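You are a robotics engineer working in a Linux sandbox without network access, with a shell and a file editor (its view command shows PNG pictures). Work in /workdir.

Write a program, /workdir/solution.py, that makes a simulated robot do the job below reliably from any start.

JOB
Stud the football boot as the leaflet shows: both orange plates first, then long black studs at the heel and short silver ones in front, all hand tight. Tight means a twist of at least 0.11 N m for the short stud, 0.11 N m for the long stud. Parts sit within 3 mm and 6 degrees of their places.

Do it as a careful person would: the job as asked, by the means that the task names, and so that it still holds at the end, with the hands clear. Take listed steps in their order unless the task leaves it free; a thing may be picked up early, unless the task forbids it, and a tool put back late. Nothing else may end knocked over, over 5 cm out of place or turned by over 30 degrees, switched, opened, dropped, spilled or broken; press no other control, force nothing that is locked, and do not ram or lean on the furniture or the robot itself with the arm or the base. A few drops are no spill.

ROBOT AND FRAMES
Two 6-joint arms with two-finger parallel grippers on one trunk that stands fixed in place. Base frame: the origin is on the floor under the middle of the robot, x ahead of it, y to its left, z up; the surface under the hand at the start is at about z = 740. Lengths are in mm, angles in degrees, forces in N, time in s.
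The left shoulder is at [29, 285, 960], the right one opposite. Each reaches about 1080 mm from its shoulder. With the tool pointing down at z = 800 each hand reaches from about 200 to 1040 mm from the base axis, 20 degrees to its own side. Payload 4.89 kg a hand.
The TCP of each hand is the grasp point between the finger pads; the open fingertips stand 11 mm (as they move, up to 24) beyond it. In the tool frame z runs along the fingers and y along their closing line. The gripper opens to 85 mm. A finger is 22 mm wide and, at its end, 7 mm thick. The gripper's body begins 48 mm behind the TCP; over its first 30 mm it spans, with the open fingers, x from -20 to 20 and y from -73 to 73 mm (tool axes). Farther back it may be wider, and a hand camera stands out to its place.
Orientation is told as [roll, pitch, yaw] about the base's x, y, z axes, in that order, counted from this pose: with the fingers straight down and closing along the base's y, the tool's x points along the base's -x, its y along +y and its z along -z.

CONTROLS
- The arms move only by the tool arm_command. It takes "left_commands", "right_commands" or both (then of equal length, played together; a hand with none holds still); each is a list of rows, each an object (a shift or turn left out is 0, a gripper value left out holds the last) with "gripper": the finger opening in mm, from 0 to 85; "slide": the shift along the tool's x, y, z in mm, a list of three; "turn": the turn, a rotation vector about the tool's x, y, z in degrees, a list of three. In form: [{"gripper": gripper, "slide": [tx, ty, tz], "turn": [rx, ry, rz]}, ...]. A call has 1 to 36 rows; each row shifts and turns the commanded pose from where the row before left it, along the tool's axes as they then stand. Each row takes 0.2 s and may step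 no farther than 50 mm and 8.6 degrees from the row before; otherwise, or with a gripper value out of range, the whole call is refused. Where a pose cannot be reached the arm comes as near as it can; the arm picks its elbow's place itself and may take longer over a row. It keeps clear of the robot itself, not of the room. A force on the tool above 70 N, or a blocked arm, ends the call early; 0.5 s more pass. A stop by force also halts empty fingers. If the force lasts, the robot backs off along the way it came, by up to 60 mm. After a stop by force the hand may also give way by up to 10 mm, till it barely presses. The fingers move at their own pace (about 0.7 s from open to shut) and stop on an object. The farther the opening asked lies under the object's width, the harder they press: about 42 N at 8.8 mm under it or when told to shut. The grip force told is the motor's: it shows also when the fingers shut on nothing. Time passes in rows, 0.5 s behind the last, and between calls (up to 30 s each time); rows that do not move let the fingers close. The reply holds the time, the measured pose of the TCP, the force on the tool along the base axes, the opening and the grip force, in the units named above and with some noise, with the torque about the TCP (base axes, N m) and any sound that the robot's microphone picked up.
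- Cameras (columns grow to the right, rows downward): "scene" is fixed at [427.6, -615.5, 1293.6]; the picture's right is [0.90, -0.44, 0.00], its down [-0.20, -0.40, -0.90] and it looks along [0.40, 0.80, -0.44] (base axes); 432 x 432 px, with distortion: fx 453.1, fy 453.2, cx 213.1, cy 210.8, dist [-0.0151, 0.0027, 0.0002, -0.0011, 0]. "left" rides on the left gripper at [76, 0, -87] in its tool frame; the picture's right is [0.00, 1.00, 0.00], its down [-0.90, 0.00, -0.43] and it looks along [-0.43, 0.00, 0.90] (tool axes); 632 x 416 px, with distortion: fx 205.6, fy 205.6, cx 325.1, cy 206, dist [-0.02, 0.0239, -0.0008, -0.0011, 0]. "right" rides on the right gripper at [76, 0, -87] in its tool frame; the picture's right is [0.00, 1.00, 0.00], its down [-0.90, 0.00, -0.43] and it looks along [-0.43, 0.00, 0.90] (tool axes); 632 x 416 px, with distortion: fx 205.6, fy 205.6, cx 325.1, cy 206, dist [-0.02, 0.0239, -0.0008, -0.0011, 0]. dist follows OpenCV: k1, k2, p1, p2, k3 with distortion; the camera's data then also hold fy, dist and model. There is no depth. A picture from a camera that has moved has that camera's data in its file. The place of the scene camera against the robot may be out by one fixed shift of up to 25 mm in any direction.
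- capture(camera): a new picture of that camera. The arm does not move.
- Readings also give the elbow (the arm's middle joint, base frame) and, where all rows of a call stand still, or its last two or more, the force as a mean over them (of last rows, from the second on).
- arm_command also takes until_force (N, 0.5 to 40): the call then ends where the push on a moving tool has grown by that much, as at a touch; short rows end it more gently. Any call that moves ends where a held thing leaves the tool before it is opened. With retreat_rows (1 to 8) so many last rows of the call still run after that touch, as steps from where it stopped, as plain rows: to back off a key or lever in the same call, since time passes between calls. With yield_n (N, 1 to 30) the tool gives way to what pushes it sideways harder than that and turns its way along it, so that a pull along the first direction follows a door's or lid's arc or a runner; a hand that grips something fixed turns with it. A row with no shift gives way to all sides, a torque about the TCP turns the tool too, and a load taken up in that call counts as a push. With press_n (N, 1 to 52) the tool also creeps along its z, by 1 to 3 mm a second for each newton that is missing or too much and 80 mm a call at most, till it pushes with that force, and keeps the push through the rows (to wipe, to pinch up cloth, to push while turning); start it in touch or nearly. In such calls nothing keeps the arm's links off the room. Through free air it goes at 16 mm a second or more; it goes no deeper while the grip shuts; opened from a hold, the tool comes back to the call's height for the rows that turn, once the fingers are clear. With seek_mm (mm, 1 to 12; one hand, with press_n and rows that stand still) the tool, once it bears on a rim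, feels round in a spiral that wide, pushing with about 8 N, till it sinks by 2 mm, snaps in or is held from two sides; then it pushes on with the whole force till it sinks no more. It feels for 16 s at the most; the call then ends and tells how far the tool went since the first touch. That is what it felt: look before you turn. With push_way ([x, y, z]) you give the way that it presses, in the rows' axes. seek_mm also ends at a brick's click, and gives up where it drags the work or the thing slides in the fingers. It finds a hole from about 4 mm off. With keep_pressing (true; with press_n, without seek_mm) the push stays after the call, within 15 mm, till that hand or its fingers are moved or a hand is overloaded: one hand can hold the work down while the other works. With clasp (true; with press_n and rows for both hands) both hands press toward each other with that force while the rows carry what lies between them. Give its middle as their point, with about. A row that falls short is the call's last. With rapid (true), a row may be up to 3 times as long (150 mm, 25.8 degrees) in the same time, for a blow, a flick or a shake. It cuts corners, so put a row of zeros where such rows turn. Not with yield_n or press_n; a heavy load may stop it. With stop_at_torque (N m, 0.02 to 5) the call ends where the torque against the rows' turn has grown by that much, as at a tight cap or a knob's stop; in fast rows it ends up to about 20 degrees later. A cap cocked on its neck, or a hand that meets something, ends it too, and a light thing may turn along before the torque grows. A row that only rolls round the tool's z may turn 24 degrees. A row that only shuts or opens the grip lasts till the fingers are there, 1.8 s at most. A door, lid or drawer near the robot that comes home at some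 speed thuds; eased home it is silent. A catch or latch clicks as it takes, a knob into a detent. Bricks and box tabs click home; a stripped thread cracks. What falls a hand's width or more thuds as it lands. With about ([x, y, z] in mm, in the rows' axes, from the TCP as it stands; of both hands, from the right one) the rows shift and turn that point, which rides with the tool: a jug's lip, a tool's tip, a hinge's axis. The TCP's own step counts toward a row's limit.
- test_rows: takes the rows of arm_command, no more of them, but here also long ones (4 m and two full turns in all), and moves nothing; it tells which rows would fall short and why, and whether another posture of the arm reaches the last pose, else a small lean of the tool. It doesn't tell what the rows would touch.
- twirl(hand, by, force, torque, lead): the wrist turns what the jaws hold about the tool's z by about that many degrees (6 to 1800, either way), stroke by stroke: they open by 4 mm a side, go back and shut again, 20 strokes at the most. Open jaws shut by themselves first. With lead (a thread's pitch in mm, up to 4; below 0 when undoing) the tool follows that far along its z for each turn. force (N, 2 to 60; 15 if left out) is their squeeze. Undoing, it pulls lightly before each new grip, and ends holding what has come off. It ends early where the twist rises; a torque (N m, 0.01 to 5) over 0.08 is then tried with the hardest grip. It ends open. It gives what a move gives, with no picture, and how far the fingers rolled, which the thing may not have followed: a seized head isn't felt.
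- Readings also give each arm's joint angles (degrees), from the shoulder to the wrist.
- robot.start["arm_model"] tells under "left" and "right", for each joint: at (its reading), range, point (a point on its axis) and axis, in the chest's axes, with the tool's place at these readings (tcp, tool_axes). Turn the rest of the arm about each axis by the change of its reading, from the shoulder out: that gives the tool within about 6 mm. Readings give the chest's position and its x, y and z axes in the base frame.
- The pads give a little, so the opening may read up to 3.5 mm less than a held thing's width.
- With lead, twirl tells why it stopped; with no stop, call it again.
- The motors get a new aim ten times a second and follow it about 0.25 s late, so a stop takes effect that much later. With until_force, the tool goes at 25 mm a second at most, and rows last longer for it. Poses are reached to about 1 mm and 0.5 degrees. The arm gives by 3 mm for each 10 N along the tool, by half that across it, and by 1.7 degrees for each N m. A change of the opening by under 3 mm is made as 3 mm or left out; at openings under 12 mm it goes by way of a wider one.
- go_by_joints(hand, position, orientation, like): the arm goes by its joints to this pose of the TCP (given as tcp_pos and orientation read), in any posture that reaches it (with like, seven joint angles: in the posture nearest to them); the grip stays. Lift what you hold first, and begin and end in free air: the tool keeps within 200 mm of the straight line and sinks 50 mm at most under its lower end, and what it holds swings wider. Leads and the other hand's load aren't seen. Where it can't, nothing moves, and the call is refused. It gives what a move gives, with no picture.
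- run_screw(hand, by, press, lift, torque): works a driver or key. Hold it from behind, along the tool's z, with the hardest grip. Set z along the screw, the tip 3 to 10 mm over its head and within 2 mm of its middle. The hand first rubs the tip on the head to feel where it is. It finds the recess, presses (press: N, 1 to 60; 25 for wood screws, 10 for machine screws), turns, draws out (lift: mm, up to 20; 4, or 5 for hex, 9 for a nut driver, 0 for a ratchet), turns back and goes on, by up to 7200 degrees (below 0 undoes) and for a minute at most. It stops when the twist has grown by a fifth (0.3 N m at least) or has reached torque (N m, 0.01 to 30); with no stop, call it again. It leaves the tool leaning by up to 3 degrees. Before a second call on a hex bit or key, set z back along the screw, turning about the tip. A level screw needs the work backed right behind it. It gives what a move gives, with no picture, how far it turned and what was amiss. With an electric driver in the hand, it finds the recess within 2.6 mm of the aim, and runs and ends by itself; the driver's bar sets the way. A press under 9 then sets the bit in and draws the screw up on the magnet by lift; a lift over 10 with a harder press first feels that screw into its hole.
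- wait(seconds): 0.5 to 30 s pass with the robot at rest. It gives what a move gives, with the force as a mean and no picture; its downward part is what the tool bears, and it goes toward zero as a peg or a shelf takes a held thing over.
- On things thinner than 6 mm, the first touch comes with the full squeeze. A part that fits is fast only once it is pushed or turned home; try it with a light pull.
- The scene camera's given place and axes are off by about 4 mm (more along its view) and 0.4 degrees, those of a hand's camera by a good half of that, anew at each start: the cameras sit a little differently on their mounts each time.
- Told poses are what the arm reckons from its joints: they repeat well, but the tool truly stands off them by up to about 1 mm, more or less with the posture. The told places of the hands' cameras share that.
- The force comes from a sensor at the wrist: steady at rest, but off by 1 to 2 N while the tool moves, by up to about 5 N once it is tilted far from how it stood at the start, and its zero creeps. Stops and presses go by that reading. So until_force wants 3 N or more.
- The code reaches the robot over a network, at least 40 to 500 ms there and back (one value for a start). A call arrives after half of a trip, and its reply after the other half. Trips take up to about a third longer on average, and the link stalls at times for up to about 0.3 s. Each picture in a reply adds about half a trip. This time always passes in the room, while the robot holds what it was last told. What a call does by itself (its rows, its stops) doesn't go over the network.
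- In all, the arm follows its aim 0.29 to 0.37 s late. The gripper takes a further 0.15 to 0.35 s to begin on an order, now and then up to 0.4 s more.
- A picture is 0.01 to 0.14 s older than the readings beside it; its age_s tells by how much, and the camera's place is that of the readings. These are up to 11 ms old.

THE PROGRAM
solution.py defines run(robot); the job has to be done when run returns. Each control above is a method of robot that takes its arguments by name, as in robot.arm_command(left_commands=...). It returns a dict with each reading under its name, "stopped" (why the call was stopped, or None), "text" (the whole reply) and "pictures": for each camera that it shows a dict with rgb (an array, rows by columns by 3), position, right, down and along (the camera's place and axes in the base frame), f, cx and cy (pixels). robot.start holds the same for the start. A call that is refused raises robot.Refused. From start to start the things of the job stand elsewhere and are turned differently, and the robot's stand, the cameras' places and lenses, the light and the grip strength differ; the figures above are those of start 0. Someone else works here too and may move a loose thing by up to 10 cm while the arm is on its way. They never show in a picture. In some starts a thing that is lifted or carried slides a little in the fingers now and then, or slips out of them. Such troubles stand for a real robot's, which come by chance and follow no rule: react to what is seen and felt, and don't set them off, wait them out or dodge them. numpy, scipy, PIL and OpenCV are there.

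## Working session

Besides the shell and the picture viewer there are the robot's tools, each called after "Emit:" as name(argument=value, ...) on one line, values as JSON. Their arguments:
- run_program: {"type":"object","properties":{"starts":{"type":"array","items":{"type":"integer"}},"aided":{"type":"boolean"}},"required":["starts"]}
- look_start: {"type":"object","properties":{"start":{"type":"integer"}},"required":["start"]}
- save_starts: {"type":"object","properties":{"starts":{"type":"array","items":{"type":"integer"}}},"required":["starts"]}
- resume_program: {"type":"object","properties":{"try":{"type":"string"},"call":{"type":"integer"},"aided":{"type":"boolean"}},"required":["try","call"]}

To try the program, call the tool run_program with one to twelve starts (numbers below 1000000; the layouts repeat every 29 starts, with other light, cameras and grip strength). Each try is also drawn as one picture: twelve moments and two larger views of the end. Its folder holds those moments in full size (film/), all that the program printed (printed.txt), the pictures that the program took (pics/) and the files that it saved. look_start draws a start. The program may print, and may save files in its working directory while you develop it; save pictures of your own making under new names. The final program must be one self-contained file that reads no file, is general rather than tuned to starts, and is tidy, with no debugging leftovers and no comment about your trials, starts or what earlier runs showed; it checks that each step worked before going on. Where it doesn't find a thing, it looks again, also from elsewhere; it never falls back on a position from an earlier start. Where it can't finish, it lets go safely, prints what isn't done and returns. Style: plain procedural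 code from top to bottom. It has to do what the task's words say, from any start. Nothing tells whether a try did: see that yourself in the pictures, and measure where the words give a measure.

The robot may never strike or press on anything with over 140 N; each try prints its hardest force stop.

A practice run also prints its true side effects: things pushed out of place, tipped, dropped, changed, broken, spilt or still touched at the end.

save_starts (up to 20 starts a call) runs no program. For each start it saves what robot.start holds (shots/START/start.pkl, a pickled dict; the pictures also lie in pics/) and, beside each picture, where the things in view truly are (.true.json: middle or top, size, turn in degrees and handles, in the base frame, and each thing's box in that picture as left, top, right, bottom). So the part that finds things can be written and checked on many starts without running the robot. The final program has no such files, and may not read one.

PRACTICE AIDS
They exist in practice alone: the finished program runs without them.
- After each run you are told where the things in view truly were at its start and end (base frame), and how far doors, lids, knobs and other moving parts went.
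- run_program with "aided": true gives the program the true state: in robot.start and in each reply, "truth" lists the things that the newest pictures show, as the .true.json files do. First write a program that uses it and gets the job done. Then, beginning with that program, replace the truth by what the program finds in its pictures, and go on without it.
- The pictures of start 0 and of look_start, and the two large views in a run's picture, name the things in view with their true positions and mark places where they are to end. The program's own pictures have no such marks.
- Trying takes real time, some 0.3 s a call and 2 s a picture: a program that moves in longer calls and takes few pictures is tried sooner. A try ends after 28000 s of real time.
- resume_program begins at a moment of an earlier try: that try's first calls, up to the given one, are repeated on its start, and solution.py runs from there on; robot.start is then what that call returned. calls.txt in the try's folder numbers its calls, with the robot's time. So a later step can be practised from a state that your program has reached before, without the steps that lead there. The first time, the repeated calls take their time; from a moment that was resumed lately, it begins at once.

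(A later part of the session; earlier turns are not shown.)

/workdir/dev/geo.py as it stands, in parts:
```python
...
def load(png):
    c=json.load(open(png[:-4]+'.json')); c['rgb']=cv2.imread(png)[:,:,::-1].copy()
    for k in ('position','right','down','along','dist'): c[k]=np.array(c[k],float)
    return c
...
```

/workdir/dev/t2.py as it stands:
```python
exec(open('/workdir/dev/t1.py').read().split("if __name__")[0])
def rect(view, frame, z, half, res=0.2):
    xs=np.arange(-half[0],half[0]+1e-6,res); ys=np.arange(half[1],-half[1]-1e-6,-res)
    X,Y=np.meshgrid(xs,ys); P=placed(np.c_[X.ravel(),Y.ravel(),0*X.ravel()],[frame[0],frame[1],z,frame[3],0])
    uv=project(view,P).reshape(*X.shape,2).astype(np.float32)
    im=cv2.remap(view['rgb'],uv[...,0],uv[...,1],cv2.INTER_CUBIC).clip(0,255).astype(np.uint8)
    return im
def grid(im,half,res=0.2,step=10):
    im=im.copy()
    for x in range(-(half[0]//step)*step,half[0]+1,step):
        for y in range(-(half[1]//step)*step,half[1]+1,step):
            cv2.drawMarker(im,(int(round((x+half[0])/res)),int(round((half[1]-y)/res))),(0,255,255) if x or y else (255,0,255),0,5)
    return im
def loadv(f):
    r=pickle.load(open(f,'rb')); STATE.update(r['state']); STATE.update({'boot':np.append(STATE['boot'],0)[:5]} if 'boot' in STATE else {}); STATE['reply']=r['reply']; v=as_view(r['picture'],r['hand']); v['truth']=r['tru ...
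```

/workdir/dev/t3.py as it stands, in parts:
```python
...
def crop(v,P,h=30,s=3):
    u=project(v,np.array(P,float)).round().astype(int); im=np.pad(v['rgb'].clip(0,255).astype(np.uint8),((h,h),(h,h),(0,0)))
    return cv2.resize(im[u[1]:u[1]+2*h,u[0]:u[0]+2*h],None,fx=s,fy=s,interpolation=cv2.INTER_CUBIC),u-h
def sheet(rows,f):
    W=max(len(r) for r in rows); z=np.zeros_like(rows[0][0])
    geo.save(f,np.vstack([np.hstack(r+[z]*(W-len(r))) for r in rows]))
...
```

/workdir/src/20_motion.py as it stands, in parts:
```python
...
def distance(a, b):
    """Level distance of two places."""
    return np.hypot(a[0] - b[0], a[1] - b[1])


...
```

```bash
cd /workdir && sed -n 100,215p runs/018_start93/log.txt | grep -v " n[0-9]*  \[" | cut -c1-200
```

```text
#80 t151.5 l n8 {'until_force': 4.0} [781.6, 259.1, 782.8] [0.1, 0.1, -14.2] F [0.6, 0.1, 1.2] T [-0.02, 0.08, 0.0] g 62.2 0.1 
#85 capture left
   truth-held [-1.4, 0.2, -0.0] -90.0 0 expected lean 0.1
   held heel [-0.47, 0.28, -0.28, 0.12, -0.12] 0.19
#87 t164.3 l n7 {'until_force': 4.0} [838.8, 132.6, 915.3] [0.1, 0.1, 0.2] F [2.3, -0.7, 0.3] T [0.07, 0.19, -0.01] g 44.0 25.6 STOP stopped in row 6 (left hand): the force on the tool changed by as m
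   touch True [0.45, 0.31, 2.4, -0.07, 0.0]
#89 capture left
   truth-held [-0.8, 0.4, 0.4] -90.0 0 expected lean 0.0
   held heel [-0.38, 0.38, 0.09, 0.12, 0.0] 0.19
#91 t169.3 l n7 {'until_force': 4.0} [840.2, 131.8, 915.4] [0.1, 0.1, 0.2] F [-0.3, 0.1, 0.7] T [0.04, -0.01, 0.0] g 44.0 25.7 STOP stopped in row 6 (left hand): the force on the tool changed by as mu
   touch True [1.85, -0.49, 2.5, -0.07, 0.0]
#93 capture left
   truth-held [-1.8, 0.1, -0.4] -90.0 0 expected lean 0.0
   held heel [-0.38, 0.38, 0.19, 0.25, 0.25] 0.19
#95 t174.1 l n7 {'until_force': 4.0} [836.4, 132.1, 917.4] [0.1, 0.0, 0.2] F [-0.2, -0.8, 1.5] T [0.13, 0.01, 0.01] g 44.0 25.4 STOP stopped in row 5 (left hand): the force on the tool changed by as m
   touch True [-1.91, -0.19, 4.5, -0.07, 0.1]
#97 capture left
   truth-held [-1.3, -0.0, -0.3] -90.0 0 expected lean 0.0
   held heel [-0.38, 0.38, 0.0, 0.25, 0.0] 0.18
#99 t178.8 l n7 {'until_force': 4.0} [838.5, 134.1, 916.8] [0.1, 0.0, 0.2] F [0.6, -0.7, 1.2] T [0.04, -0.04, -0.01] g 44.0 26.1 STOP stopped in row 5 (left hand): the force on the tool changed by as 
   touch True [0.19, 1.81, 3.9, -0.07, 0.1]
#101 capture left
   truth-held [-0.6, -0.1, 0.4] -90.0 0 expected lean 0.0
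   held heel [-0.38, 0.38, 0.0, 0.25, 0.0] 0.19
#103 t183.7 l n7 {'until_force': 4.0} [838.4, 130.2, 916.9] [0.2, 0.1, 0.2] F [0.3, 0.2, 0.7] T [0.08, -0.06, 0.0] g 44.0 25.9 STOP stopped in row 6 (left hand): the force on the tool changed by as mu
   touch True [0.05, -2.05, 4.0, -0.07, -0.0]
#105 capture left
   truth-held [-0.8, -0.0, -0.0] -90.0 0 expected lean 0.0
   held heel [-0.38, 0.38, 0.19, 0.25, 0.25] 0.19
#107 t188.5 l n7 {'until_force': 4.0} [840.0, 134.0, 916.5] [0.1, 0.1, 0.2] F [0.2, -0.8, 1.8] T [0.0, 0.07, 0.0] g 44.0 25.9 STOP stopped in row 5 (left hand): the force on the tool changed by as muc
   touch True [1.65, 1.71, 3.6, -0.07, 0.0]
#109 capture left
   truth-held [-1.5, -0.2, 0.2] -90.0 0 expected lean 0.0
   held heel [-0.38, 0.38, 0.19, 0.25, 0.25] 0.19
#111 t193.5 l n7 {'until_force': 4.0} [836.3, 130.0, 917.4] [0.1, 0.1, 0.2] F [0.4, 0.0, 0.8] T [0.01, 0.07, 0.01] g 44.0 25.8 STOP stopped in row 6 (left hand): the force on the tool changed by as mu
   touch True [-2.05, -2.29, 4.5, -0.07, 0.0]
#113 capture left
   truth-held [-1.5, -0.0, -0.4] -90.0 0 expected lean 0.0
   held heel [-0.56, 0.38, 0.28, 0.38, -0.25] 0.18
#115 t198.0 l n7 {'until_force': 4.0} [840.6, 130.5, 916.8] [0.2, 0.1, 0.2] F [-0.4, 0.4, 1.6] T [-0.02, 0.02, 0.0] g 44.0 25.8 STOP stopped in row 5 (left hand): the force on the tool changed by as m
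   touch True [2.25, -1.75, 3.9, -0.07, -0.0]
#117 capture left
   truth-held [-0.7, 0.4, -0.3] -90.0 0 expected lean 0.0
   held heel [-0.38, 0.38, 0.19, 0.25, 0.25] 0.19
#119 t203.0 l n7 {'until_force': 4.0} [836.5, 134.2, 917.3] [0.1, 0.0, 0.2] F [-0.1, -0.5, 1.5] T [0.09, -0.03, 0.01] g 44.0 25.9 STOP stopped in row 5 (left hand): the force on the tool changed by as
   touch True [-1.81, 1.91, 4.4, -0.07, 0.1]
TROUBLE The heel plate it does not go down over its bosses
#124 t214.0 l n5 {'until_force': 12.0} [657.5, 44.2, 771.2] [-0.1, 0.2, -21.2] F [0.3, 0.4, 1.1] T [-0.06, 0.03, 0.01] g 44.0 25.8 
#125 t216.2 l n8 {'until_force': 3.0} [657.8, 44.3, 762.8] [-0.1, 0.2, -21.2] F [0.1, 0.1, 1.8] T [-0.01, 0.0, 0.01] g 44.0 25.2 STOP stopped in row 7 (left hand): the force on the tool changed by as 
#131 capture right
   plate heel [657.9, 42.3, 740.0, -30.4, 0.0] [657.0, 42.9, 748.5, -26.1, 23.0] 0.29
   seated? [4.5, 13.12, 0.0, -17.0, 0.0] 0.01
   seated? [4.5, 13.12, 0.0, -17.0, 0.0] 0.01
#135 t242.8 l n4 {'until_force': 12.0} [656.8, 42.8, 800.2] [0.3, -0.3, -26.2] F [-0.2, 0.4, 1.3] T [-0.05, -0.04, 0.01] g 62.5 0.1 
#136 capture left
   plate heel [657.0, 42.9, 748.5, -26.1, 0.0] [656.8, 44.9, 741.8, -21.1, -1.0] 0.3
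   refit heel [0.56, 1.59, -8.5, 5.0, 0.0] 0.3
#138 t247.6 l n8 {'until_force': 4.0} [657.0, 45.3, 762.5] [0.3, -0.2, -21.2] F [0.0, 0.1, 0.3] T [-0.01, -0.01, -0.01] g 62.5 0.1 
#143 capture left
   truth-held [-1.3, -0.3, -0.1] -90.0 0 expected lean -0.1
   held heel [0.28, 0.0, -1.03, 0.12, 0.75] 0.19
#145 t261.4 l n7 {'until_force': 4.0} [838.4, 131.9, 913.1] [0.1, -0.2, 0.6] F [-0.2, -0.1, 2.2] T [0.0, -0.03, 0.0] g 44.0 25.6 STOP stopped in row 7 (left hand): the force on the tool changed by as 
   touch True [0.45, -0.38, 0.4, 0.33, -0.1]
#150 capture left
   seated? [-0.19, -0.19, 0.94, 0.5, 0.0] 0.22
#154 capture right
   spots [(24, 'l', [812.0, -44.0, 898.0]), (24, 'l', [822.0, 114.0, 898.0]), (51, 'l', [852.0, -299.0, 768.0]), (45, 'l', [786.0, -269.0, 768.0]), (41, 's', [839.0, -252.0, 768.0]), (41, 's', [772.0,
```

```bash
cd /workdir && cat > /tmp/q.py <<'E'
exec(open('/workdir/dev/t3.py').read())
r='runs/018_start89'
ims=[]
for n in (639,643,648,679,683,689):
    v=loadv(r+'/v_%03d.pkl'%n)
    T=[t for t in v['truth'] if 'stud' in t['name'] and distance(t['centre'],[698,146])<30]
    print(n,[(t['name'],t['centre'],t['tilt'],t['yaw']) for t in T], r1(v['position']))
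    im,c=crop(v,T[0]['centre'],30,4); ims.append(im)
sheet([ims],'v/a.png')
E
python3 /tmp/q.py
```

```text
639 [('short stud', [696.0, 145.0, 749.0], 114, 145.0)] [632.6, 101.3, 897.8]
643 [('short stud', [696.0, 145.0, 749.0], 114, 145.0)] [752.1, 95.1, 897.1]
648 [('short stud', [696.0, 145.0, 749.0], 114, 145.0)] [580.1, 68.3, 826.8]
679 [('short stud', [701.0, 149.0, 749.0], 114, -166.0)] [638.9, 103.8, 897.1]
683 [('short stud', [701.0, 149.0, 749.0], 114, -166.0)] [758.4, 98.5, 897.4]
689 [('short stud', [701.0, 149.0, 749.0], 114, -166.0)] [702.6, 163.5, 899.7]
```

View /workdir/v/a.png

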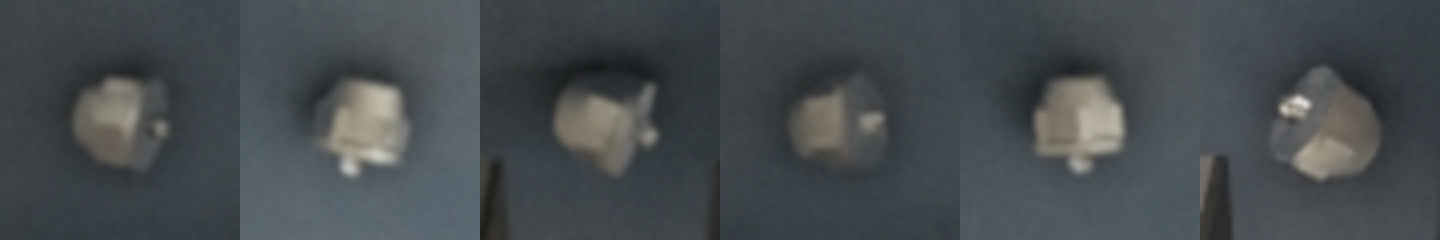

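```bash
cd /workdir && cat > /tmp/q.py <<'E'
import pickle,glob,collections
C=collections.defaultdict(set)
for f in glob.glob('runs/01[3-8]*/v_*.pkl'):
    try: r=pickle.load(open(f,'rb'))
    except: continue
    h=r['state'].get('hold')
    for t in r['truth']:
        if t['name'] in('short stud','long stud') and t['centre'][2]<780 and t['tilt']>3 and not h:
            C[t['name'],t['tilt'],t['centre'][2]].add((f[5:16],*t['centre'][:2]))
for k in sorted(C): print(k,len(C[k]),sorted({c[0][-2:] for c in C[k]}))
E
python3 /tmp/q.py; cat v/truth.txt | cut -c1-250 | head -40
```

```text
('long stud', 26, 751.0) 3 ['69']
('long stud', 28, 751.0) 1 ['98']
('long stud', 29, 751.0) 4 ['40', '69', '98']
('long stud', 100, 748.0) 2 ['32', '90']
('short stud', 25, 749.0) 1 ['91']
('short stud', 26, 749.0) 14 ['58', '60', '91', '94']
('short stud', 28, 749.0) 4 ['38', '58', '60', '91']
('short stud', 97, 749.0) 15 ['31', '33', '36', '46', '60', '89', '91', '94']
('short stud', 114, 749.0) 2 ['89']
('short stud', 149, 750.0) 2 ['89']
('short stud', 180, 750.0) 1 ['89']
0 [533.2, 174.1, 1136.5] [569.1, -201.9, 1126.9] [ 427.6 -615.5 1293.6]
     forefoot plate [739.0, 244.0, 768.0] [90.0, 83.0, 16.0] -87.0 0 [760.0, 776.0]
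     heel plate [842.0, 251.0, 762.0] [44.0, 66.0, 5.0] -87.0 0 [760.0, 765.0]
     long stud [736.0, -110.0, 768.0] [19.0, 19.0, 24.0] -101.0 0 [756.0, 780.0]
     long stud [779.0, -169.0, 768.0] [19.0, 19.0, 24.0] -101.0 0 [756.0, 780.0]
     short stud [727.0, -159.0, 765.0] [19.0, 19.0, 19.0] -101.0 0 [756.0, 775.0]
     short stud [746.0, -61.0, 765.0] [19.0, 19.0, 19.0] -101.0 0 [756.0, 775.0]
     short stud [789.0, -120.0, 765.0] [19.0, 19.0, 19.0] -101.0 0 [756.0, 775.0]
     short stud [897.0, -141.0, 750.0] [19.0, 19.0, 19.0] 120.0 0 [740.0, 759.0]
     stud holder [763.0, -115.0, 750.0] [150.0, 100.0, 20.0] -101.0 0 [740.0, 760.0]
1 [543.6, 393.1, 1116.8] [546.7, -122.3, 1100.0] [ 335.6  958.2 1194.5]
     forefoot plate [812.0, 530.0, 768.0] [90.0, 83.0, 16.0] -107.0 0 [760.0, 776.0]
     heel plate [911.0, 501.0, 762.0] [44.0, 66.0, 5.0] -107.0 0 [760.0, 765.0]
     long stud [726.0, 27.0, 768.0] [19.0, 19.0, 24.0] -72.0 0 [756.0, 780.0]
     long stud [793.0, -4.0, 768.0] [19.0, 19.0, 24.0] -72.0 0 [756.0, 780.0]
     short stud [711.0, 75.0, 765.0] [19.0, 19.0, 19.0] -72.0 0 [756.0, 775.0]
     short stud [741.0, -20.0, 765.0] [19.0, 19.0, 19.0] -72.0 0 [756.0, 775.0]
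     short stud [778.0, 44.0, 765.0] [19.0, 19.0, 19.0] -72.0 0 [756.0, 775.0]
     short stud [907.0, 110.0, 750.0] [19.0, 19.0, 19.0] 22.0 0 [740.0, 759.0]
     stud holder [752.0, 35.0, 750.0] [150.0, 100.0, 20.0] -72.0 0 [740.0, 760.0]
2 [628.5, 394.3, 1099.3] [513.1, -224.7, 1164.8] [ 120.9 -487.1 1141.5]
     forefoot plate [797.0, 382.0, 768.0] [90.0, 83.0, 16.0] -67.0 0 [760.0, 776.0]
     heel plate [891.0, 423.0, 762.0] [44.0, 66.0, 5.0] -67.0 0 [760.0, 765.0]
     long stud [763.0, -103.0, 768.0] [19.0, 19.0, 24.0] -59.0 0 [756.0, 780.0]
     long stud [835.0, -118.0, 768.0] [19.0, 19.0, 24.0] -59.0 0 [756.0, 780.0]
     plate rest [838.0, 400.0, 750.0] [110.0, 200.0, 20.0] -67.0 0 [740.0, 760.0]
     short stud [737.0, -60.0, 765.0] [19.0, 19.0, 19.0] -59.0 0 [756.0, 775.0]
     short stud [789.0, -146.0, 765.0] [19.0, 19.0, 19.0] -59.0 0 [756.0, 775.0]
     short stud [809.0, -75.0, 765.0] [19.0, 19.0, 19.0] -59.0 0 [756.0, 775.0]
     short stud [841.0, 4.0, 749.0] [19.0, 19.0, 19.0] 120.0 97 [737.0, 761.0]
3 [578.5, 169.6, 1092.5] [561.2, -237.2, 1105.4] [ 300.1 -602.3 1282.9]
     forefoot plate [715.0, 213.0, 768.0] [90.0, 83.0, 16.0] -64.0 0 [760.0, 776.0]
     heel plate [807.0, 259.0, 762.0] [44.0, 66.0, 5.0] -64.0 0 [760.0, 765.0]
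     long stud [748.0, -173.0, 768.0] [19.0, 19.0, 24.0] -118.0 0 [756.0, 780.0]
     long stud [821.0, -268.0, 748.0] [19.0, 19.0, 24.0] -164.0 100 [735.0, 761.0]
     plate rest [755.0, 233.0, 750.0] [110.0, 200.0, 20.0] -64.0 0 [740.0, 760.0]
     short stud [724.0, -217.0, 765.0] [19.0, 19.0, 19.0] -118.0 0 [756.0, 775.0]
     short stud [772.0, -128.0, 765.0] [19.0, 19.0, 19.0] -118.0 0 [756.0, 775.0]
     short stud [796.0, -198.0, 765.0] [19.0, 19.0, 19.0] -118.0 0 [756.0, 775.0]
     short stud [819.0, -154.0, 765.0] [19.0, 19.0, 19.0] -118.0 0 [756.0, 775.0]
```

```bash
cd /workdir && sed -n 60,330p runs/018_start91/log.txt | grep -v " n[0-9]*  \[" | grep -v "capture\|until_force': 5" | cut -c1-210 | head -90
```

```text
   held forefoot [-0.84, 0.09, 0.09, -0.12, -0.12] 0.25
#51 t93.0 l n7 {'until_force': 4.0} [836.2, -12.2, 927.6] [-0.2, 1.0, -90.1] F [-0.8, -0.9, 0.2] T [-0.02, -0.03, 0.01] g 9.9 24.3 STOP stopped in row 6 (left hand): the force on the tool changed by as much as 
   touch True [0.88, -0.3, 3.83, -0.0, -0.05]
   truth-held [0.3, 0.4, -0.8] -90.0 0 expected lean -0.2
   held forefoot [-0.66, 0.09, 0.0, 0.12, -0.12] 0.23
#55 t97.5 l n7 {'until_force': 4.0} [832.6, -11.6, 929.2] [-0.1, 1.0, -90.0] F [-0.1, 0.2, 0.7] T [-0.09, -0.04, 0.02] g 9.9 23.7 STOP stopped in row 5 (left hand): the force on the tool changed by as much as w
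   touch True [-2.66, 0.3, 5.43, 0.09, -0.05]
   truth-held [0.4, 0.1, -0.7] -90.0 0 expected lean -0.2
   held forefoot [-0.66, 0.09, -0.09, 0.0, 0.0] 0.24
#59 t101.8 l n7 {'until_force': 4.0} [835.2, -9.9, 929.3] [0.0, 1.0, -90.0] F [-0.1, -0.2, 0.7] T [0.02, -0.05, 0.03] g 9.9 23.4 STOP stopped in row 5 (left hand): the force on the tool changed by as much as wa
   touch True [-0.0, 2.0, 5.53, 0.09, -0.05]
   truth-held [-0.0, 0.5, -0.7] -90.0 0 expected lean -0.2
   held forefoot [-0.75, 0.09, 0.09, 0.12, -0.12] 0.24
#63 t106.7 l n7 {'until_force': 4.0} [834.8, -13.3, 924.8] [-0.1, 1.1, -90.0] F [-0.5, 0.2, 0.4] T [-0.03, -0.13, 0.0] g 9.9 23.8 STOP stopped in row 7 (left hand): the force on the tool changed by as much as w
   touch True [-0.46, -1.34, 1.03, 0.1, -0.15]
   seated? [-0.84, -1.41, 0.84, -0.12, 0.0] 0.21
   plate heel [908.0, 338.3, 760.0, 39.7, 0.0] [912.9, 338.6, 757.0, 37.7, 2.0] 0.21
   seated? [4.12, 4.88, -10.5, -8.5, 0.0] 0.02
   seated? [4.12, 4.88, -10.5, -8.5, 0.0] 0.02
#75 t127.8 l n4 {'until_force': 12.0} [912.4, 338.5, 811.6] [0.0, -0.2, 37.2] F [0.2, -0.3, 0.0] T [0.04, -0.01, 0.0] g 62.0 0.0 
   plate heel [911.0, 338.3, 760.0, 37.2, 0.0] [910.1, 339.1, 760.9, 37.4, 1.0] 0.21
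   refit heel [-0.38, 1.22, 0.0, 0.12, 0.0] 0.21
#78 t131.9 l n8 {'until_force': 4.0} [910.8, 339.0, 782.8] [-0.2, 0.3, 37.2] F [-0.5, -0.4, 0.1] T [0.07, -0.09, 0.02] g 62.0 0.0 
   truth-held [-1.7, -0.3, -4.5] -90.0 7 expected lean 0.1
   held heel [-0.75, -0.19, -2.81, -0.25, 6.75] 0.23
#85 t145.0 l n7 {'until_force': 4.0} [842.1, 131.7, 916.4] [-0.3, 7.0, -0.1] F [0.2, -0.2, 0.5] T [0.03, -0.05, 0.03] g 44.0 23.3 STOP stopped in row 7 (left hand): the force on the tool changed by as much as w
   touch True [-0.48, -0.67, 1.14, 0.03, 0.05]
   seated? [-0.84, -0.47, 1.59, -0.12, 0.0] 0.23
   spots [(23, 'l', [850.0, 111.0, 898.0]), (47, 'l', [856.0, -293.0, 768.0]), (44, 'l', [828.0, -227.0, 768.0]), (44, 's', [965.0, -233.0, 750.0]), (43, 's', [852.0, -180.0, 768.0]), (38, 's', [810.0, -275.0, 
#98 t171.5 r n5 {'until_force': 12.0} [962.1, -247.5, 807.9] [0.0, 14.8, -101.8] F [1.1, 0.3, 0.8] T [-0.06, 0.11, 0.04] g 50.0 0.1 
#102 t184.2 r n5 {'until_force': 12.0} [958.0, -246.8, 808.2] [-0.4, -14.9, 63.3] F [1.0, 1.5, 0.9] T [-0.23, 0.12, 0.0] g 50.0 0.1 
   stud short [964.8, -232.6, 750.0] [969.1, -232.0, 751.0, 327.0, 98.0] [(98, 39.2), (29, 29.2), (0, 26.5), (180, 25.9), (29, 11.2), (98, 8.7), (0, 6.2), (180, 3.6)] 2
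   plan 133.1 False right [960.9, -226.6, 768.3, -33.0, 24.0] [969.6, -232.2, 749.7, -33.0, 98.0] [-1.9, -0.0, 21.2] 0.0
#107 t198.2 r n4 {'until_force': 12.0} [951.3, -220.5, 794.0] [0.0, -24.2, -33.1] F [1.8, 0.1, 0.0] T [-0.03, 0.27, -0.03] g 32.1 0.1 
   refit short [0.7, 0.2, 0.0, 0.0, 0.0] 42.1 True
#110 t202.0 r n8 {'until_force': 4.0} [962.1, -226.9, 768.3] [0.0, -24.2, -33.1] F [1.4, 0.6, -0.2] T [-0.12, 0.21, -0.06] g 32.3 0.0 
#115 t215.7 r n4 {'until_force': 12.0} [666.1, 50.8, 770.7] [0.1, 31.6, 28.1] F [0.3, 2.5, 0.7] T [-0.28, -0.04, 0.21] g 18.8 23.5 
#116 t217.3 r n8 {'until_force': 3.0} [666.1, 50.6, 766.4] [0.1, 31.6, 28.1] F [0.2, 1.6, 1.8] T [-0.17, -0.07, 0.16] g 18.8 24.2 STOP stopped in row 5 (right hand): the force on the tool changed by as much as 
   spots [(43, 'l', [826.0, -225.0, 768.0]), (42, 's', [664.0, 49.0, 750.0]), (34, 's', [849.0, -183.0, 768.0]), (32, 'l', [853.0, -292.0, 768.0]), (30, 's', [839.0, -156.0, 768.0]), (28, 's', [810.0, -278.0, 7
#126 t236.6 r n5 {'until_force': 12.0} [664.3, 48.7, 809.8] [0.0, 0.3, 27.7] F [1.7, 0.6, 1.3] T [-0.09, 0.2, 0.03] g 50.0 0.1 
#130 t247.7 r n5 {'until_force': 12.0} [664.2, 48.7, 809.8] [0.1, 0.2, 132.4] F [0.8, 0.7, 1.3] T [-0.13, 0.08, 0.02] g 50.0 0.2 
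   stud short [663.8, 48.8, 750.0] [663.5, 48.9, 745.1, 219.0, 29.0] [(29, 40.4), (0, 37.7), (180, 35.7), (98, 33.8), (29, 19.9), (0, 17.1), (98, 15.1), (180, 8.9)] 2
   plan 11.1 True right [669.0, 53.3, 768.4, 39.0, -24.0] [663.7, 48.9, 744.7, 39.0, -29.0] [-3.3, 0.0, 24.4] 296.8
#135 t261.8 r n4 {'until_force': 12.0} [677.7, 60.8, 793.6] [-0.1, 24.2, 38.7] F [-0.4, 1.3, 1.4] T [-0.15, -0.14, 0.11] g 32.1 0.1 
   refit short [0.0, 0.3, 0.0, 0.0, 0.0] 37.9 False
#138 t265.7 r n8 {'until_force': 4.0} [668.7, 53.9, 768.2] [-0.1, 24.2, 38.7] F [0.2, 1.8, 1.1] T [-0.21, -0.03, 0.12] g 32.1 0.0 
#144 t277.6 r n9 {'until_force': 4.0} [808.0, 12.3, 922.7] [-0.1, -4.6, 75.8] F [0.7, 1.0, 1.4] T [-0.15, 0.01, 0.02] g 18.3 23.7 STOP stopped in row 7 (right hand): the force on the tool changed by as much as 
   touch [0.0, 0.0, -0.8]
   pull [-0.3, 2.8, -3.6] 0.1
   caught 93.71428571428572
#155 t304.0 l n14 {'stop_at_torque': 0.08} [809.7, 17.2, 920.6] [0.0, 0.0, 112.1] F [-0.1, -0.6, 0.7] T [0.0, -0.01, 0.02] g 18.8 24.1 STOP stopped in row 4 (left hand): the torque grew by the amount asked; the
   turned 124.9 True
   twists [0.05, 0.03, 0.02, 0.03, 0.03, 0.02, 0.03, 0.02, 0.02, 0.05, 0.04] 0.02 0.03
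   twist 0.007 124.9
   turned 179.4 False
#177 t332.5 l n14 {'stop_at_torque': 0.08} [809.6, 17.2, 920.9] [-0.1, -0.1, 66.1] F [0.1, 0.0, 0.2] T [-0.01, 0.08, -0.01] g 18.8 23.8 STOP stopped in row 4 (left hand): the torque grew by the amount asked; th
   turned 257.5 True
   twists [0.06, 0.03, 0.04, 0.06, 0.04, 0.1, 0.11, 0.15, 0.14, 0.11, 0.11] 0.04 -0.01
   twist 0.113 257.5
   turned 312.2 True
   twists [0.04, 0.03, 0.04, 0.03, 0.05, 0.06, 0.1, 0.1, 0.13, 0.12, 0.13] 0.02 0.0
   twist 0.11 312.2
   turned 366.5 True
   twists [0.03, 0.04, 0.08, 0.09, 0.08, 0.07, 0.08, 0.12, 0.1, 0.07, 0.11] 0.03 -0.01
   twist 0.09 366.5
   turned 421.0 True
   twists [0.03, 0.05, 0.05, 0.07, 0.08, 0.1, 0.1, 0.1, 0.1, 0.13, 0.12] -0.0 0.02
   twist 0.103 421.0
   turned 476.0 True
   twists [0.03, 0.01, 0.04, 0.04, 0.04, 0.04, 0.06, 0.04, 0.03, 0.06, 0.04] 0.01 0.02
   twist 0.028 476.0
   turned 530.6 False
#263 t443.5 l n14 {'stop_at_torque': 0.08} [809.3, 17.3, 921.0] [-0.3, 0.3, 177.0] F [0.1, 0.3, 0.1] T [-0.03, 0.04, 0.01] g 18.8 23.6 
   turned 858.6 False
```

```bash
cd /workdir && awk '/^#144 /,/^#230 /' runs/018_start91/log.txt | cut -c1-170 | sed 's/STOP.*/STOP/' | head -100; grep "boot \[" runs/018_start91/log.txt
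```

```text
#144 t277.6 r n9 {'until_force': 4.0} [808.0, 12.3, 922.7] [-0.1, -4.6, 75.8] F [0.7, 1.0, 1.4] T [-0.15, 0.01, 0.02] g 18.3 23.7 STOP
   touch [0.0, 0.0, -0.8]
#145 t280.9 r n13  [804.2, 19.3, 922.5] [0.0, -4.6, -17.6] F [1.1, 2.3, 2.7] T [0.02, 0.08, 0.03] g 18.3 23.2 
#146 t282.5 r n4  [804.4, 19.3, 922.6] [-0.1, -4.3, -17.6] F [-0.3, 2.8, -3.6] T [0.05, 0.14, 0.0] g 18.3 23.9 
   pull [-0.3, 2.8, -3.6] 0.1
   caught 93.71428571428572
#147 t284.2 r n1  [804.4, 19.3, 922.6] [-0.1, -4.3, -17.7] F [1.2, 0.1, 0.6] T [-0.02, 0.13, 0.0] g 26.7 0.1 
#148 t290.7 r n28  [498.5, -398.4, 1082.1] [-0.3, -0.2, -0.2] F [1.2, 1.0, 0.3] T [-0.16, 0.15, 0.0] g 26.7 0.1 
#149 t295.6 l n21  [807.9, 17.1, 964.5] [0.0, -0.3, 144.7] F [-0.4, 0.4, -0.2] T [-0.07, -0.06, 0.01] g 85.3 0.1 
#150 t297.4 l n1  [808.1, 17.1, 964.5] [0.0, -0.3, 144.7] F [-0.1, 0.4, 0.2] T [-0.08, -0.02, 0.01] g 26.7 0.1 
#151 t298.5 l n2  [809.7, 17.2, 944.9] [0.0, 0.2, 144.7] F [0.1, -0.3, -0.1] T [0.03, 0.0, 0.04] g 26.7 0.1 
#152 t299.7 l n2  [809.9, 17.4, 930.9] [0.0, 0.2, 144.7] F [0.2, -0.1, 0.1] T [0.05, 0.02, 0.03] g 26.7 0.0 
#153 t301.4 l n5 {'until_force': 5.0} [809.8, 17.4, 920.7] [0.0, 0.2, 144.7] F [0.1, -0.1, 0.4] T [0.0, 0.03, 0.01] g 26.7 0.1 
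#154 t302.8 l n1  [809.8, 17.3, 920.7] [0.0, 0.2, 144.7] F [0.0, -0.6, 0.3] T [0.06, 0.03, 0.01] g 18.8 23.3 
#155 t304.0 l n14 {'stop_at_torque': 0.08} [809.7, 17.2, 920.6] [0.0, 0.0, 112.1] F [-0.1, -0.6, 0.7] T [0.0, -0.01, 0.02] g 18.8 24.1 STOP
#156 t305.5 l n1  [809.7, 17.2, 920.7] [0.0, 0.0, 113.6] F [0.7, -0.1, 0.3] T [0.02, 0.1, 0.02] g 23.2 0.1 
   turned 124.9 True
#157 t306.9 l n3  [809.8, 17.1, 930.7] [0.1, 0.0, 144.8] F [0.2, -0.3, -0.3] T [0.03, 0.01, 0.0] g 23.2 0.2 
#158 t308.1 l n2  [809.8, 17.1, 930.6] [0.0, 0.0, 144.8] F [0.4, 0.0, -0.2] T [-0.01, 0.03, -0.01] g 23.2 0.0 
#159 t309.8 l n5 {'until_force': 5.0} [810.0, 17.0, 920.9] [0.0, 0.0, 144.8] F [0.3, -0.1, -0.1] T [-0.01, 0.03, 0.02] g 23.2 0.2 
#160 t311.1 l n1  [810.1, 17.1, 921.1] [0.0, 0.0, 144.8] F [0.4, 0.5, 0.3] T [-0.01, -0.02, 0.02] g 18.8 24.0 
#161 t312.3 l n2  [810.0, 17.1, 921.1] [0.0, 0.0, 139.8] F [-0.1, 0.0, 0.1] T [-0.02, -0.03, 0.05] g 18.8 23.9 
#162 t313.5 l n2  [810.0, 17.0, 921.1] [0.0, 0.1, 134.7] F [0.0, -0.1, 0.4] T [-0.02, 0.0, 0.03] g 18.8 23.5 
#163 t314.6 l n2  [810.0, 17.0, 921.1] [0.0, 0.1, 129.3] F [0.1, -0.4, 0.2] T [0.02, 0.01, 0.02] g 18.8 23.5 
#164 t315.8 l n2  [810.0, 17.0, 921.1] [0.0, 0.1, 124.0] F [0.1, -0.1, 0.2] T [-0.01, 0.03, 0.03] g 18.8 23.6 
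#165 t316.9 l n2  [809.9, 17.0, 921.1] [0.0, 0.1, 119.0] F [-0.2, -0.3, -0.5] T [0.01, -0.01, 0.03] g 18.8 23.5 
#166 t318.1 l n2  [809.9, 17.0, 921.0] [0.0, 0.1, 113.8] F [-0.1, -0.5, -0.3] T [0.06, -0.01, 0.02] g 18.8 23.9 
#167 t319.2 l n2  [809.9, 17.0, 921.0] [0.0, 0.1, 108.6] F [0.6, -0.5, 0.4] T [0.05, 0.1, 0.03] g 18.8 23.8 
#168 t320.4 l n2  [809.8, 17.0, 921.0] [-0.1, 0.1, 103.5] F [0.0, -0.5, -0.5] T [0.06, 0.02, 0.02] g 18.8 23.2 
#169 t321.5 l n2  [809.8, 17.0, 921.0] [-0.1, 0.1, 98.1] F [-0.1, -0.1, 0.0] T [0.0, -0.01, 0.02] g 18.8 23.4 
#170 t322.7 l n2  [809.8, 17.0, 921.0] [-0.1, 0.1, 93.0] F [0.1, -0.2, 0.0] T [0.02, 0.03, 0.05] g 18.8 24.2 
#171 t323.6 l n1  [809.7, 17.0, 921.0] [-0.1, 0.1, 90.4] F [0.0, -0.2, 0.0] T [0.01, -0.02, 0.04] g 18.8 23.1 
#172 t325.0 l n1  [809.8, 16.9, 921.1] [-0.1, 0.1, 90.4] F [0.2, 0.0, 0.6] T [0.0, 0.0, 0.03] g 23.2 0.1 
   twists [0.05, 0.03, 0.02, 0.03, 0.03, 0.02, 0.03, 0.02, 0.02, 0.05, 0.04] 0.02 0.03
   twist 0.007 124.9
   turned 179.4 False
#173 t326.5 l n4  [810.2, 18.0, 930.4] [0.2, -0.1, 144.6] F [0.4, 0.0, -0.1] T [-0.02, 0.07, 0.0] g 23.2 0.0 
#174 t327.7 l n2  [810.2, 17.9, 930.4] [0.2, -0.1, 144.6] F [-0.1, 0.1, 0.0] T [-0.03, -0.02, -0.01] g 23.2 0.1 
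#175 t329.4 l n5 {'until_force': 5.0} [810.1, 18.1, 920.8] [0.2, -0.1, 144.6] F [0.4, -0.1, 0.1] T [0.02, 0.05, 0.0] g 23.2 0.0 
#176 t330.8 l n1  [809.8, 17.6, 920.9] [0.3, -0.2, 144.6] F [-0.8, -2.2, -0.1] T [-0.04, 0.09, 0.0] g 18.8 23.4 
#177 t332.5 l n14 {'stop_at_torque': 0.08} [809.6, 17.2, 920.9] [-0.1, -0.1, 66.1] F [0.1, 0.0, 0.2] T [-0.01, 0.08, -0.01] g 18.8 23.8 STOP
#178 t333.9 l n1  [809.6, 17.2, 921.0] [-0.1, 0.0, 66.7] F [-0.1, 0.1, 0.1] T [-0.03, 0.0, 0.0] g 23.2 0.2 
   turned 257.5 True
#179 t335.6 l n5  [809.5, 17.3, 930.5] [0.0, -0.1, 144.7] F [0.1, 0.0, -0.5] T [0.0, 0.01, -0.01] g 23.2 0.0 
#180 t336.8 l n2  [809.5, 17.3, 930.7] [0.0, -0.1, 144.6] F [0.1, -0.2, -0.3] T [0.03, 0.02, -0.02] g 23.2 0.1 
#181 t338.6 l n5 {'until_force': 5.0} [809.8, 17.5, 920.5] [0.0, -0.1, 144.6] F [0.2, -0.2, 0.6] T [0.02, 0.03, 0.04] g 23.2 0.0 
#182 t339.9 l n1  [809.8, 17.4, 920.7] [0.0, 0.0, 144.6] F [0.9, -0.3, 0.7] T [-0.01, 0.06, 0.03] g 18.8 23.4 
#183 t341.1 l n2  [809.8, 17.4, 920.7] [0.0, 0.0, 139.5] F [-0.2, 0.0, 0.4] T [-0.02, -0.04, 0.06] g 18.8 23.9 
#184 t342.2 l n2  [809.8, 17.4, 920.7] [0.0, 0.0, 134.7] F [0.3, -0.3, 0.1] T [0.01, 0.01, 0.03] g 18.8 23.5 
#185 t343.4 l n2  [809.8, 17.4, 920.7] [0.0, 0.0, 129.4] F [0.0, -0.3, -0.1] T [0.02, 0.01, 0.04] g 18.8 23.6 
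#186 t344.5 l n2  [809.8, 17.4, 920.7] [0.0, 0.1, 124.2] F [0.2, -0.1, -0.1] T [-0.01, 0.03, 0.06] g 18.8 24.0 
#187 t345.7 l n2  [809.8, 17.5, 920.7] [0.0, 0.1, 119.2] F [0.8, -0.5, -0.1] T [0.07, 0.12, 0.04] g 18.8 23.5 
#188 t346.8 l n2  [809.8, 17.5, 920.7] [0.0, 0.1, 113.8] F [-0.2, 0.0, 0.1] T [0.0, -0.03, 0.1] g 18.8 23.7 
#189 t348.0 l n2  [809.8, 17.5, 920.7] [0.0, 0.1, 108.5] F [-0.2, -0.3, -0.2] T [0.01, -0.03, 0.11] g 18.8 24.2 
#190 t349.1 l n2  [809.8, 17.5, 920.7] [0.0, 0.1, 103.6] F [0.1, -0.2, -0.4] T [0.01, -0.02, 0.15] g 18.8 23.6 
#191 t350.3 l n2  [809.8, 17.4, 920.7] [0.0, 0.1, 98.5] F [0.1, 0.1, -0.2] T [-0.05, 0.01, 0.14] g 18.8 24.1 
#192 t351.4 l n2  [809.8, 17.4, 920.7] [0.0, 0.1, 93.2] F [0.2, -0.4, 0.0] T [0.04, 0.02, 0.11] g 18.8 23.6 
#193 t352.4 l n1  [809.8, 17.4, 920.7] [0.0, 0.1, 90.6] F [0.1, 0.1, -0.3] T [-0.05, 0.03, 0.11] g 18.8 24.0 
#194 t353.7 l n1  [809.8, 17.5, 920.8] [0.0, 0.1, 90.1] F [0.0, 0.0, -0.3] T [0.0, 0.0, -0.01] g 23.2 0.0 
   twists [0.06, 0.03, 0.04, 0.06, 0.04, 0.1, 0.11, 0.15, 0.14, 0.11, 0.11] 0.04 -0.01
   twist 0.113 257.5
   turned 312.2 True
#195 t355.3 l n4  [809.5, 17.5, 930.8] [-0.1, -0.1, 145.0] F [-0.1, 0.1, -0.6] T [-0.02, -0.02, 0.0] g 23.2 0.0 
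#196 t356.4 l n2  [809.5, 17.6, 930.8] [-0.1, -0.1, 144.9] F [0.5, 0.1, -0.5] T [-0.02, 0.05, 0.0] g 23.2 0.1 
#197 t358.2 l n5 {'until_force': 5.0} [809.9, 17.4, 920.5] [-0.1, -0.1, 144.9] F [0.2, 0.0, 0.1] T [-0.01, 0.02, 0.02] g 23.2 0.1 
#198 t359.6 l n1  [809.8, 17.2, 920.8] [0.0, -0.1, 144.8] F [-0.5, -0.8, 0.8] T [-0.08, -0.05, 0.02] g 18.8 23.1 
#199 t360.7 l n2  [809.8, 17.2, 920.7] [0.0, -0.1, 139.8] F [0.0, -0.3, 0.1] T [-0.02, 0.03, 0.04] g 18.8 24.4 
#200 t361.9 l n2  [809.8, 17.2, 920.7] [0.0, 0.0, 134.9] F [0.2, -0.6, 0.0] T [0.06, 0.02, 0.03] g 18.8 23.8 
#201 t363.0 l n2  [809.8, 17.2, 920.7] [0.0, 0.0, 129.4] F [0.0, -0.2, -0.4] T [0.0, -0.01, 0.04] g 18.8 23.5 
#202 t364.2 l n2  [809.8, 17.2, 920.7] [0.0, 0.0, 124.2] F [0.1, -0.2, 0.4] T [0.02, 0.02, 0.03] g 18.8 23.4 
#203 t365.3 l n2  [809.7, 17.2, 920.7] [0.0, 0.0, 119.1] F [0.7, 0.0, 0.1] T [0.0, 0.12, 0.05] g 18.8 24.3 
#204 t366.5 l n2  [809.7, 17.2, 920.7] [0.0, 0.1, 114.1] F [0.2, 0.1, 0.0] T [-0.01, 0.06, 0.06] g 18.8 23.4 
#205 t367.7 l n2  [809.7, 17.2, 920.7] [0.0, 0.0, 108.8] F [0.1, 0.0, -0.2] T [-0.01, 0.03, 0.1] g 18.8 24.0 
#206 t368.9 l n2  [809.7, 17.2, 920.7] [0.0, 0.1, 103.7] F [0.8, 0.4, -0.2] T [-0.08, 0.13, 0.1] g 18.8 23.7 
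#207 t370.1 l n2  [809.7, 17.2, 920.7] [-0.1, 0.0, 98.5] F [0.1, -0.1, 0.4] T [-0.01, 0.0, 0.13] g 18.8 24.0 
#208 t371.3 l n2  [809.7, 17.2, 920.7] [0.0, 0.1, 93.2] F [-0.6, 0.2, 0.8] T [0.0, 0.0, 0.12] g 18.8 24.2 
#209 t372.4 l n1  [809.7, 17.1, 920.7] [-0.1, 0.0, 90.7] F [-0.6, -0.3, 0.3] T [-0.02, 0.03, 0.13] g 18.8 24.2 
#210 t373.7 l n1  [809.7, 17.1, 920.8] [-0.1, 0.0, 90.6] F [0.2, -0.4, 0.3] T [0.06, 0.03, 0.0] g 23.2 0.0 
   twists [0.04, 0.03, 0.04, 0.03, 0.05, 0.06, 0.1, 0.1, 0.13, 0.12, 0.13] 0.02 0.0
   twist 0.11 312.2
   turned 366.5 True
#211 t375.2 l n4  [809.6, 17.0, 930.5] [0.1, -0.1, 144.7] F [0.0, -0.3, -0.3] T [0.03, 0.01, 0.0] g 23.2 0.1 
#212 t376.4 l n2  [809.7, 17.1, 930.4] [0.0, -0.1, 144.7] F [0.2, 0.2, -0.2] T [-0.03, 0.03, 0.0] g 23.2 0.1 
#213 t378.2 l n5 {'until_force': 5.0} [810.0, 17.3, 920.6] [0.1, -0.1, 144.7] F [0.0, 0.0, 0.2] T [-0.01, -0.02, 0.03] g 23.2 0.2 
#214 t379.7 l n1  [809.9, 17.2, 920.8] [0.1, -0.1, 144.7] F [0.3, 0.0, 0.1] T [0.0, 0.04, 0.04] g 18.8 24.1 
#215 t380.9 l n2  [809.9, 17.2, 920.8] [0.1, 0.0, 139.5] F [-0.1, -0.1, 0.6] T [-0.01, -0.03, 0.03] g 18.8 23.2 
#216 t382.0 l n2  [809.9, 17.2, 920.8] [0.1, 0.0, 134.2] F [-0.2, -0.2, 0.5] T [0.01, -0.04, 0.04] g 18.8 23.6 
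#217 t383.2 l n2  [809.9, 17.2, 920.8] [0.1, 0.1, 129.2] F [0.1, -0.2, 0.0] T [0.01, 0.02, 0.08] g 18.8 24.0 
#218 t384.3 l n2  [809.9, 17.2, 920.8] [0.1, 0.1, 124.1] F [-0.4, 0.0, 0.0] T [0.04, -0.01, 0.09] g 18.8 23.4 
#219 t385.5 l n2  [809.9, 17.2, 920.8] [0.1, 0.1, 119.0] F [-0.2, 0.0, 0.2] T [-0.03, -0.02, 0.08] g 18.8 24.0 
#220 t386.6 l n2  [809.9, 17.2, 920.8] [0.0, 0.1, 113.5] F [-0.3, 0.0, -0.1] T [-0.03, -0.02, 0.07] g 18.8 24.0 
#221 t387.8 l n2  [809.8, 17.1, 920.8] [0.0, 0.1, 108.2] F [-0.5, 0.3, -0.1] T [-0.06, -0.05, 0.08] g 18.8 23.3 
#222 t389.2 l n2  [809.8, 17.1, 920.8] [0.0, 0.0, 103.2] F [-0.2, 0.3, -0.4] T [-0.03, -0.01, 0.12] g 18.8 24.1 
#223 t390.4 l n2  [809.8, 17.2, 920.8] [0.0, 0.1, 98.0] F [-0.1, 0.2, 0.0] T [-0.03, 0.02, 0.1] g 18.8 23.1 
#224 t391.5 l n2  [809.8, 17.2, 920.8] [0.0, 0.1, 93.0] F [-0.5, 0.0, -0.1] T [-0.02, -0.04, 0.07] g 18.8 23.2 
#225 t392.5 l n1  [809.8, 17.1, 920.8] [0.1, 0.0, 90.3] F [-0.9, 0.1, -0.2] T [-0.05, -0.17, 0.11] g 18.8 23.9 
#226 t393.8 l n1  [809.9, 17.1, 920.8] [0.1, -0.1, 90.3] F [0.3, -0.3, -0.2] T [0.04, 0.02, -0.01] g 23.2 0.0 
   twists [0.03, 0.04, 0.08, 0.09, 0.08, 0.07, 0.08, 0.12, 0.1, 0.07, 0.11] 0.03 -0.01
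   twist 0.09 366.5
   turned 421.0 True
   boot [836.7, -11.75, 0.5, -90.09, 0.0, 0.12, -0.25] 0.7 [3.0, 2.0, 4.0, 4.0, 2.0, 3.0]
   boot [836.35, -11.4, -0.75, -90.27, 0.0, 0.12, 0.12] 0.61 [3.0, 3.0, 4.0, 4.0, 4.0, 3.6]
```

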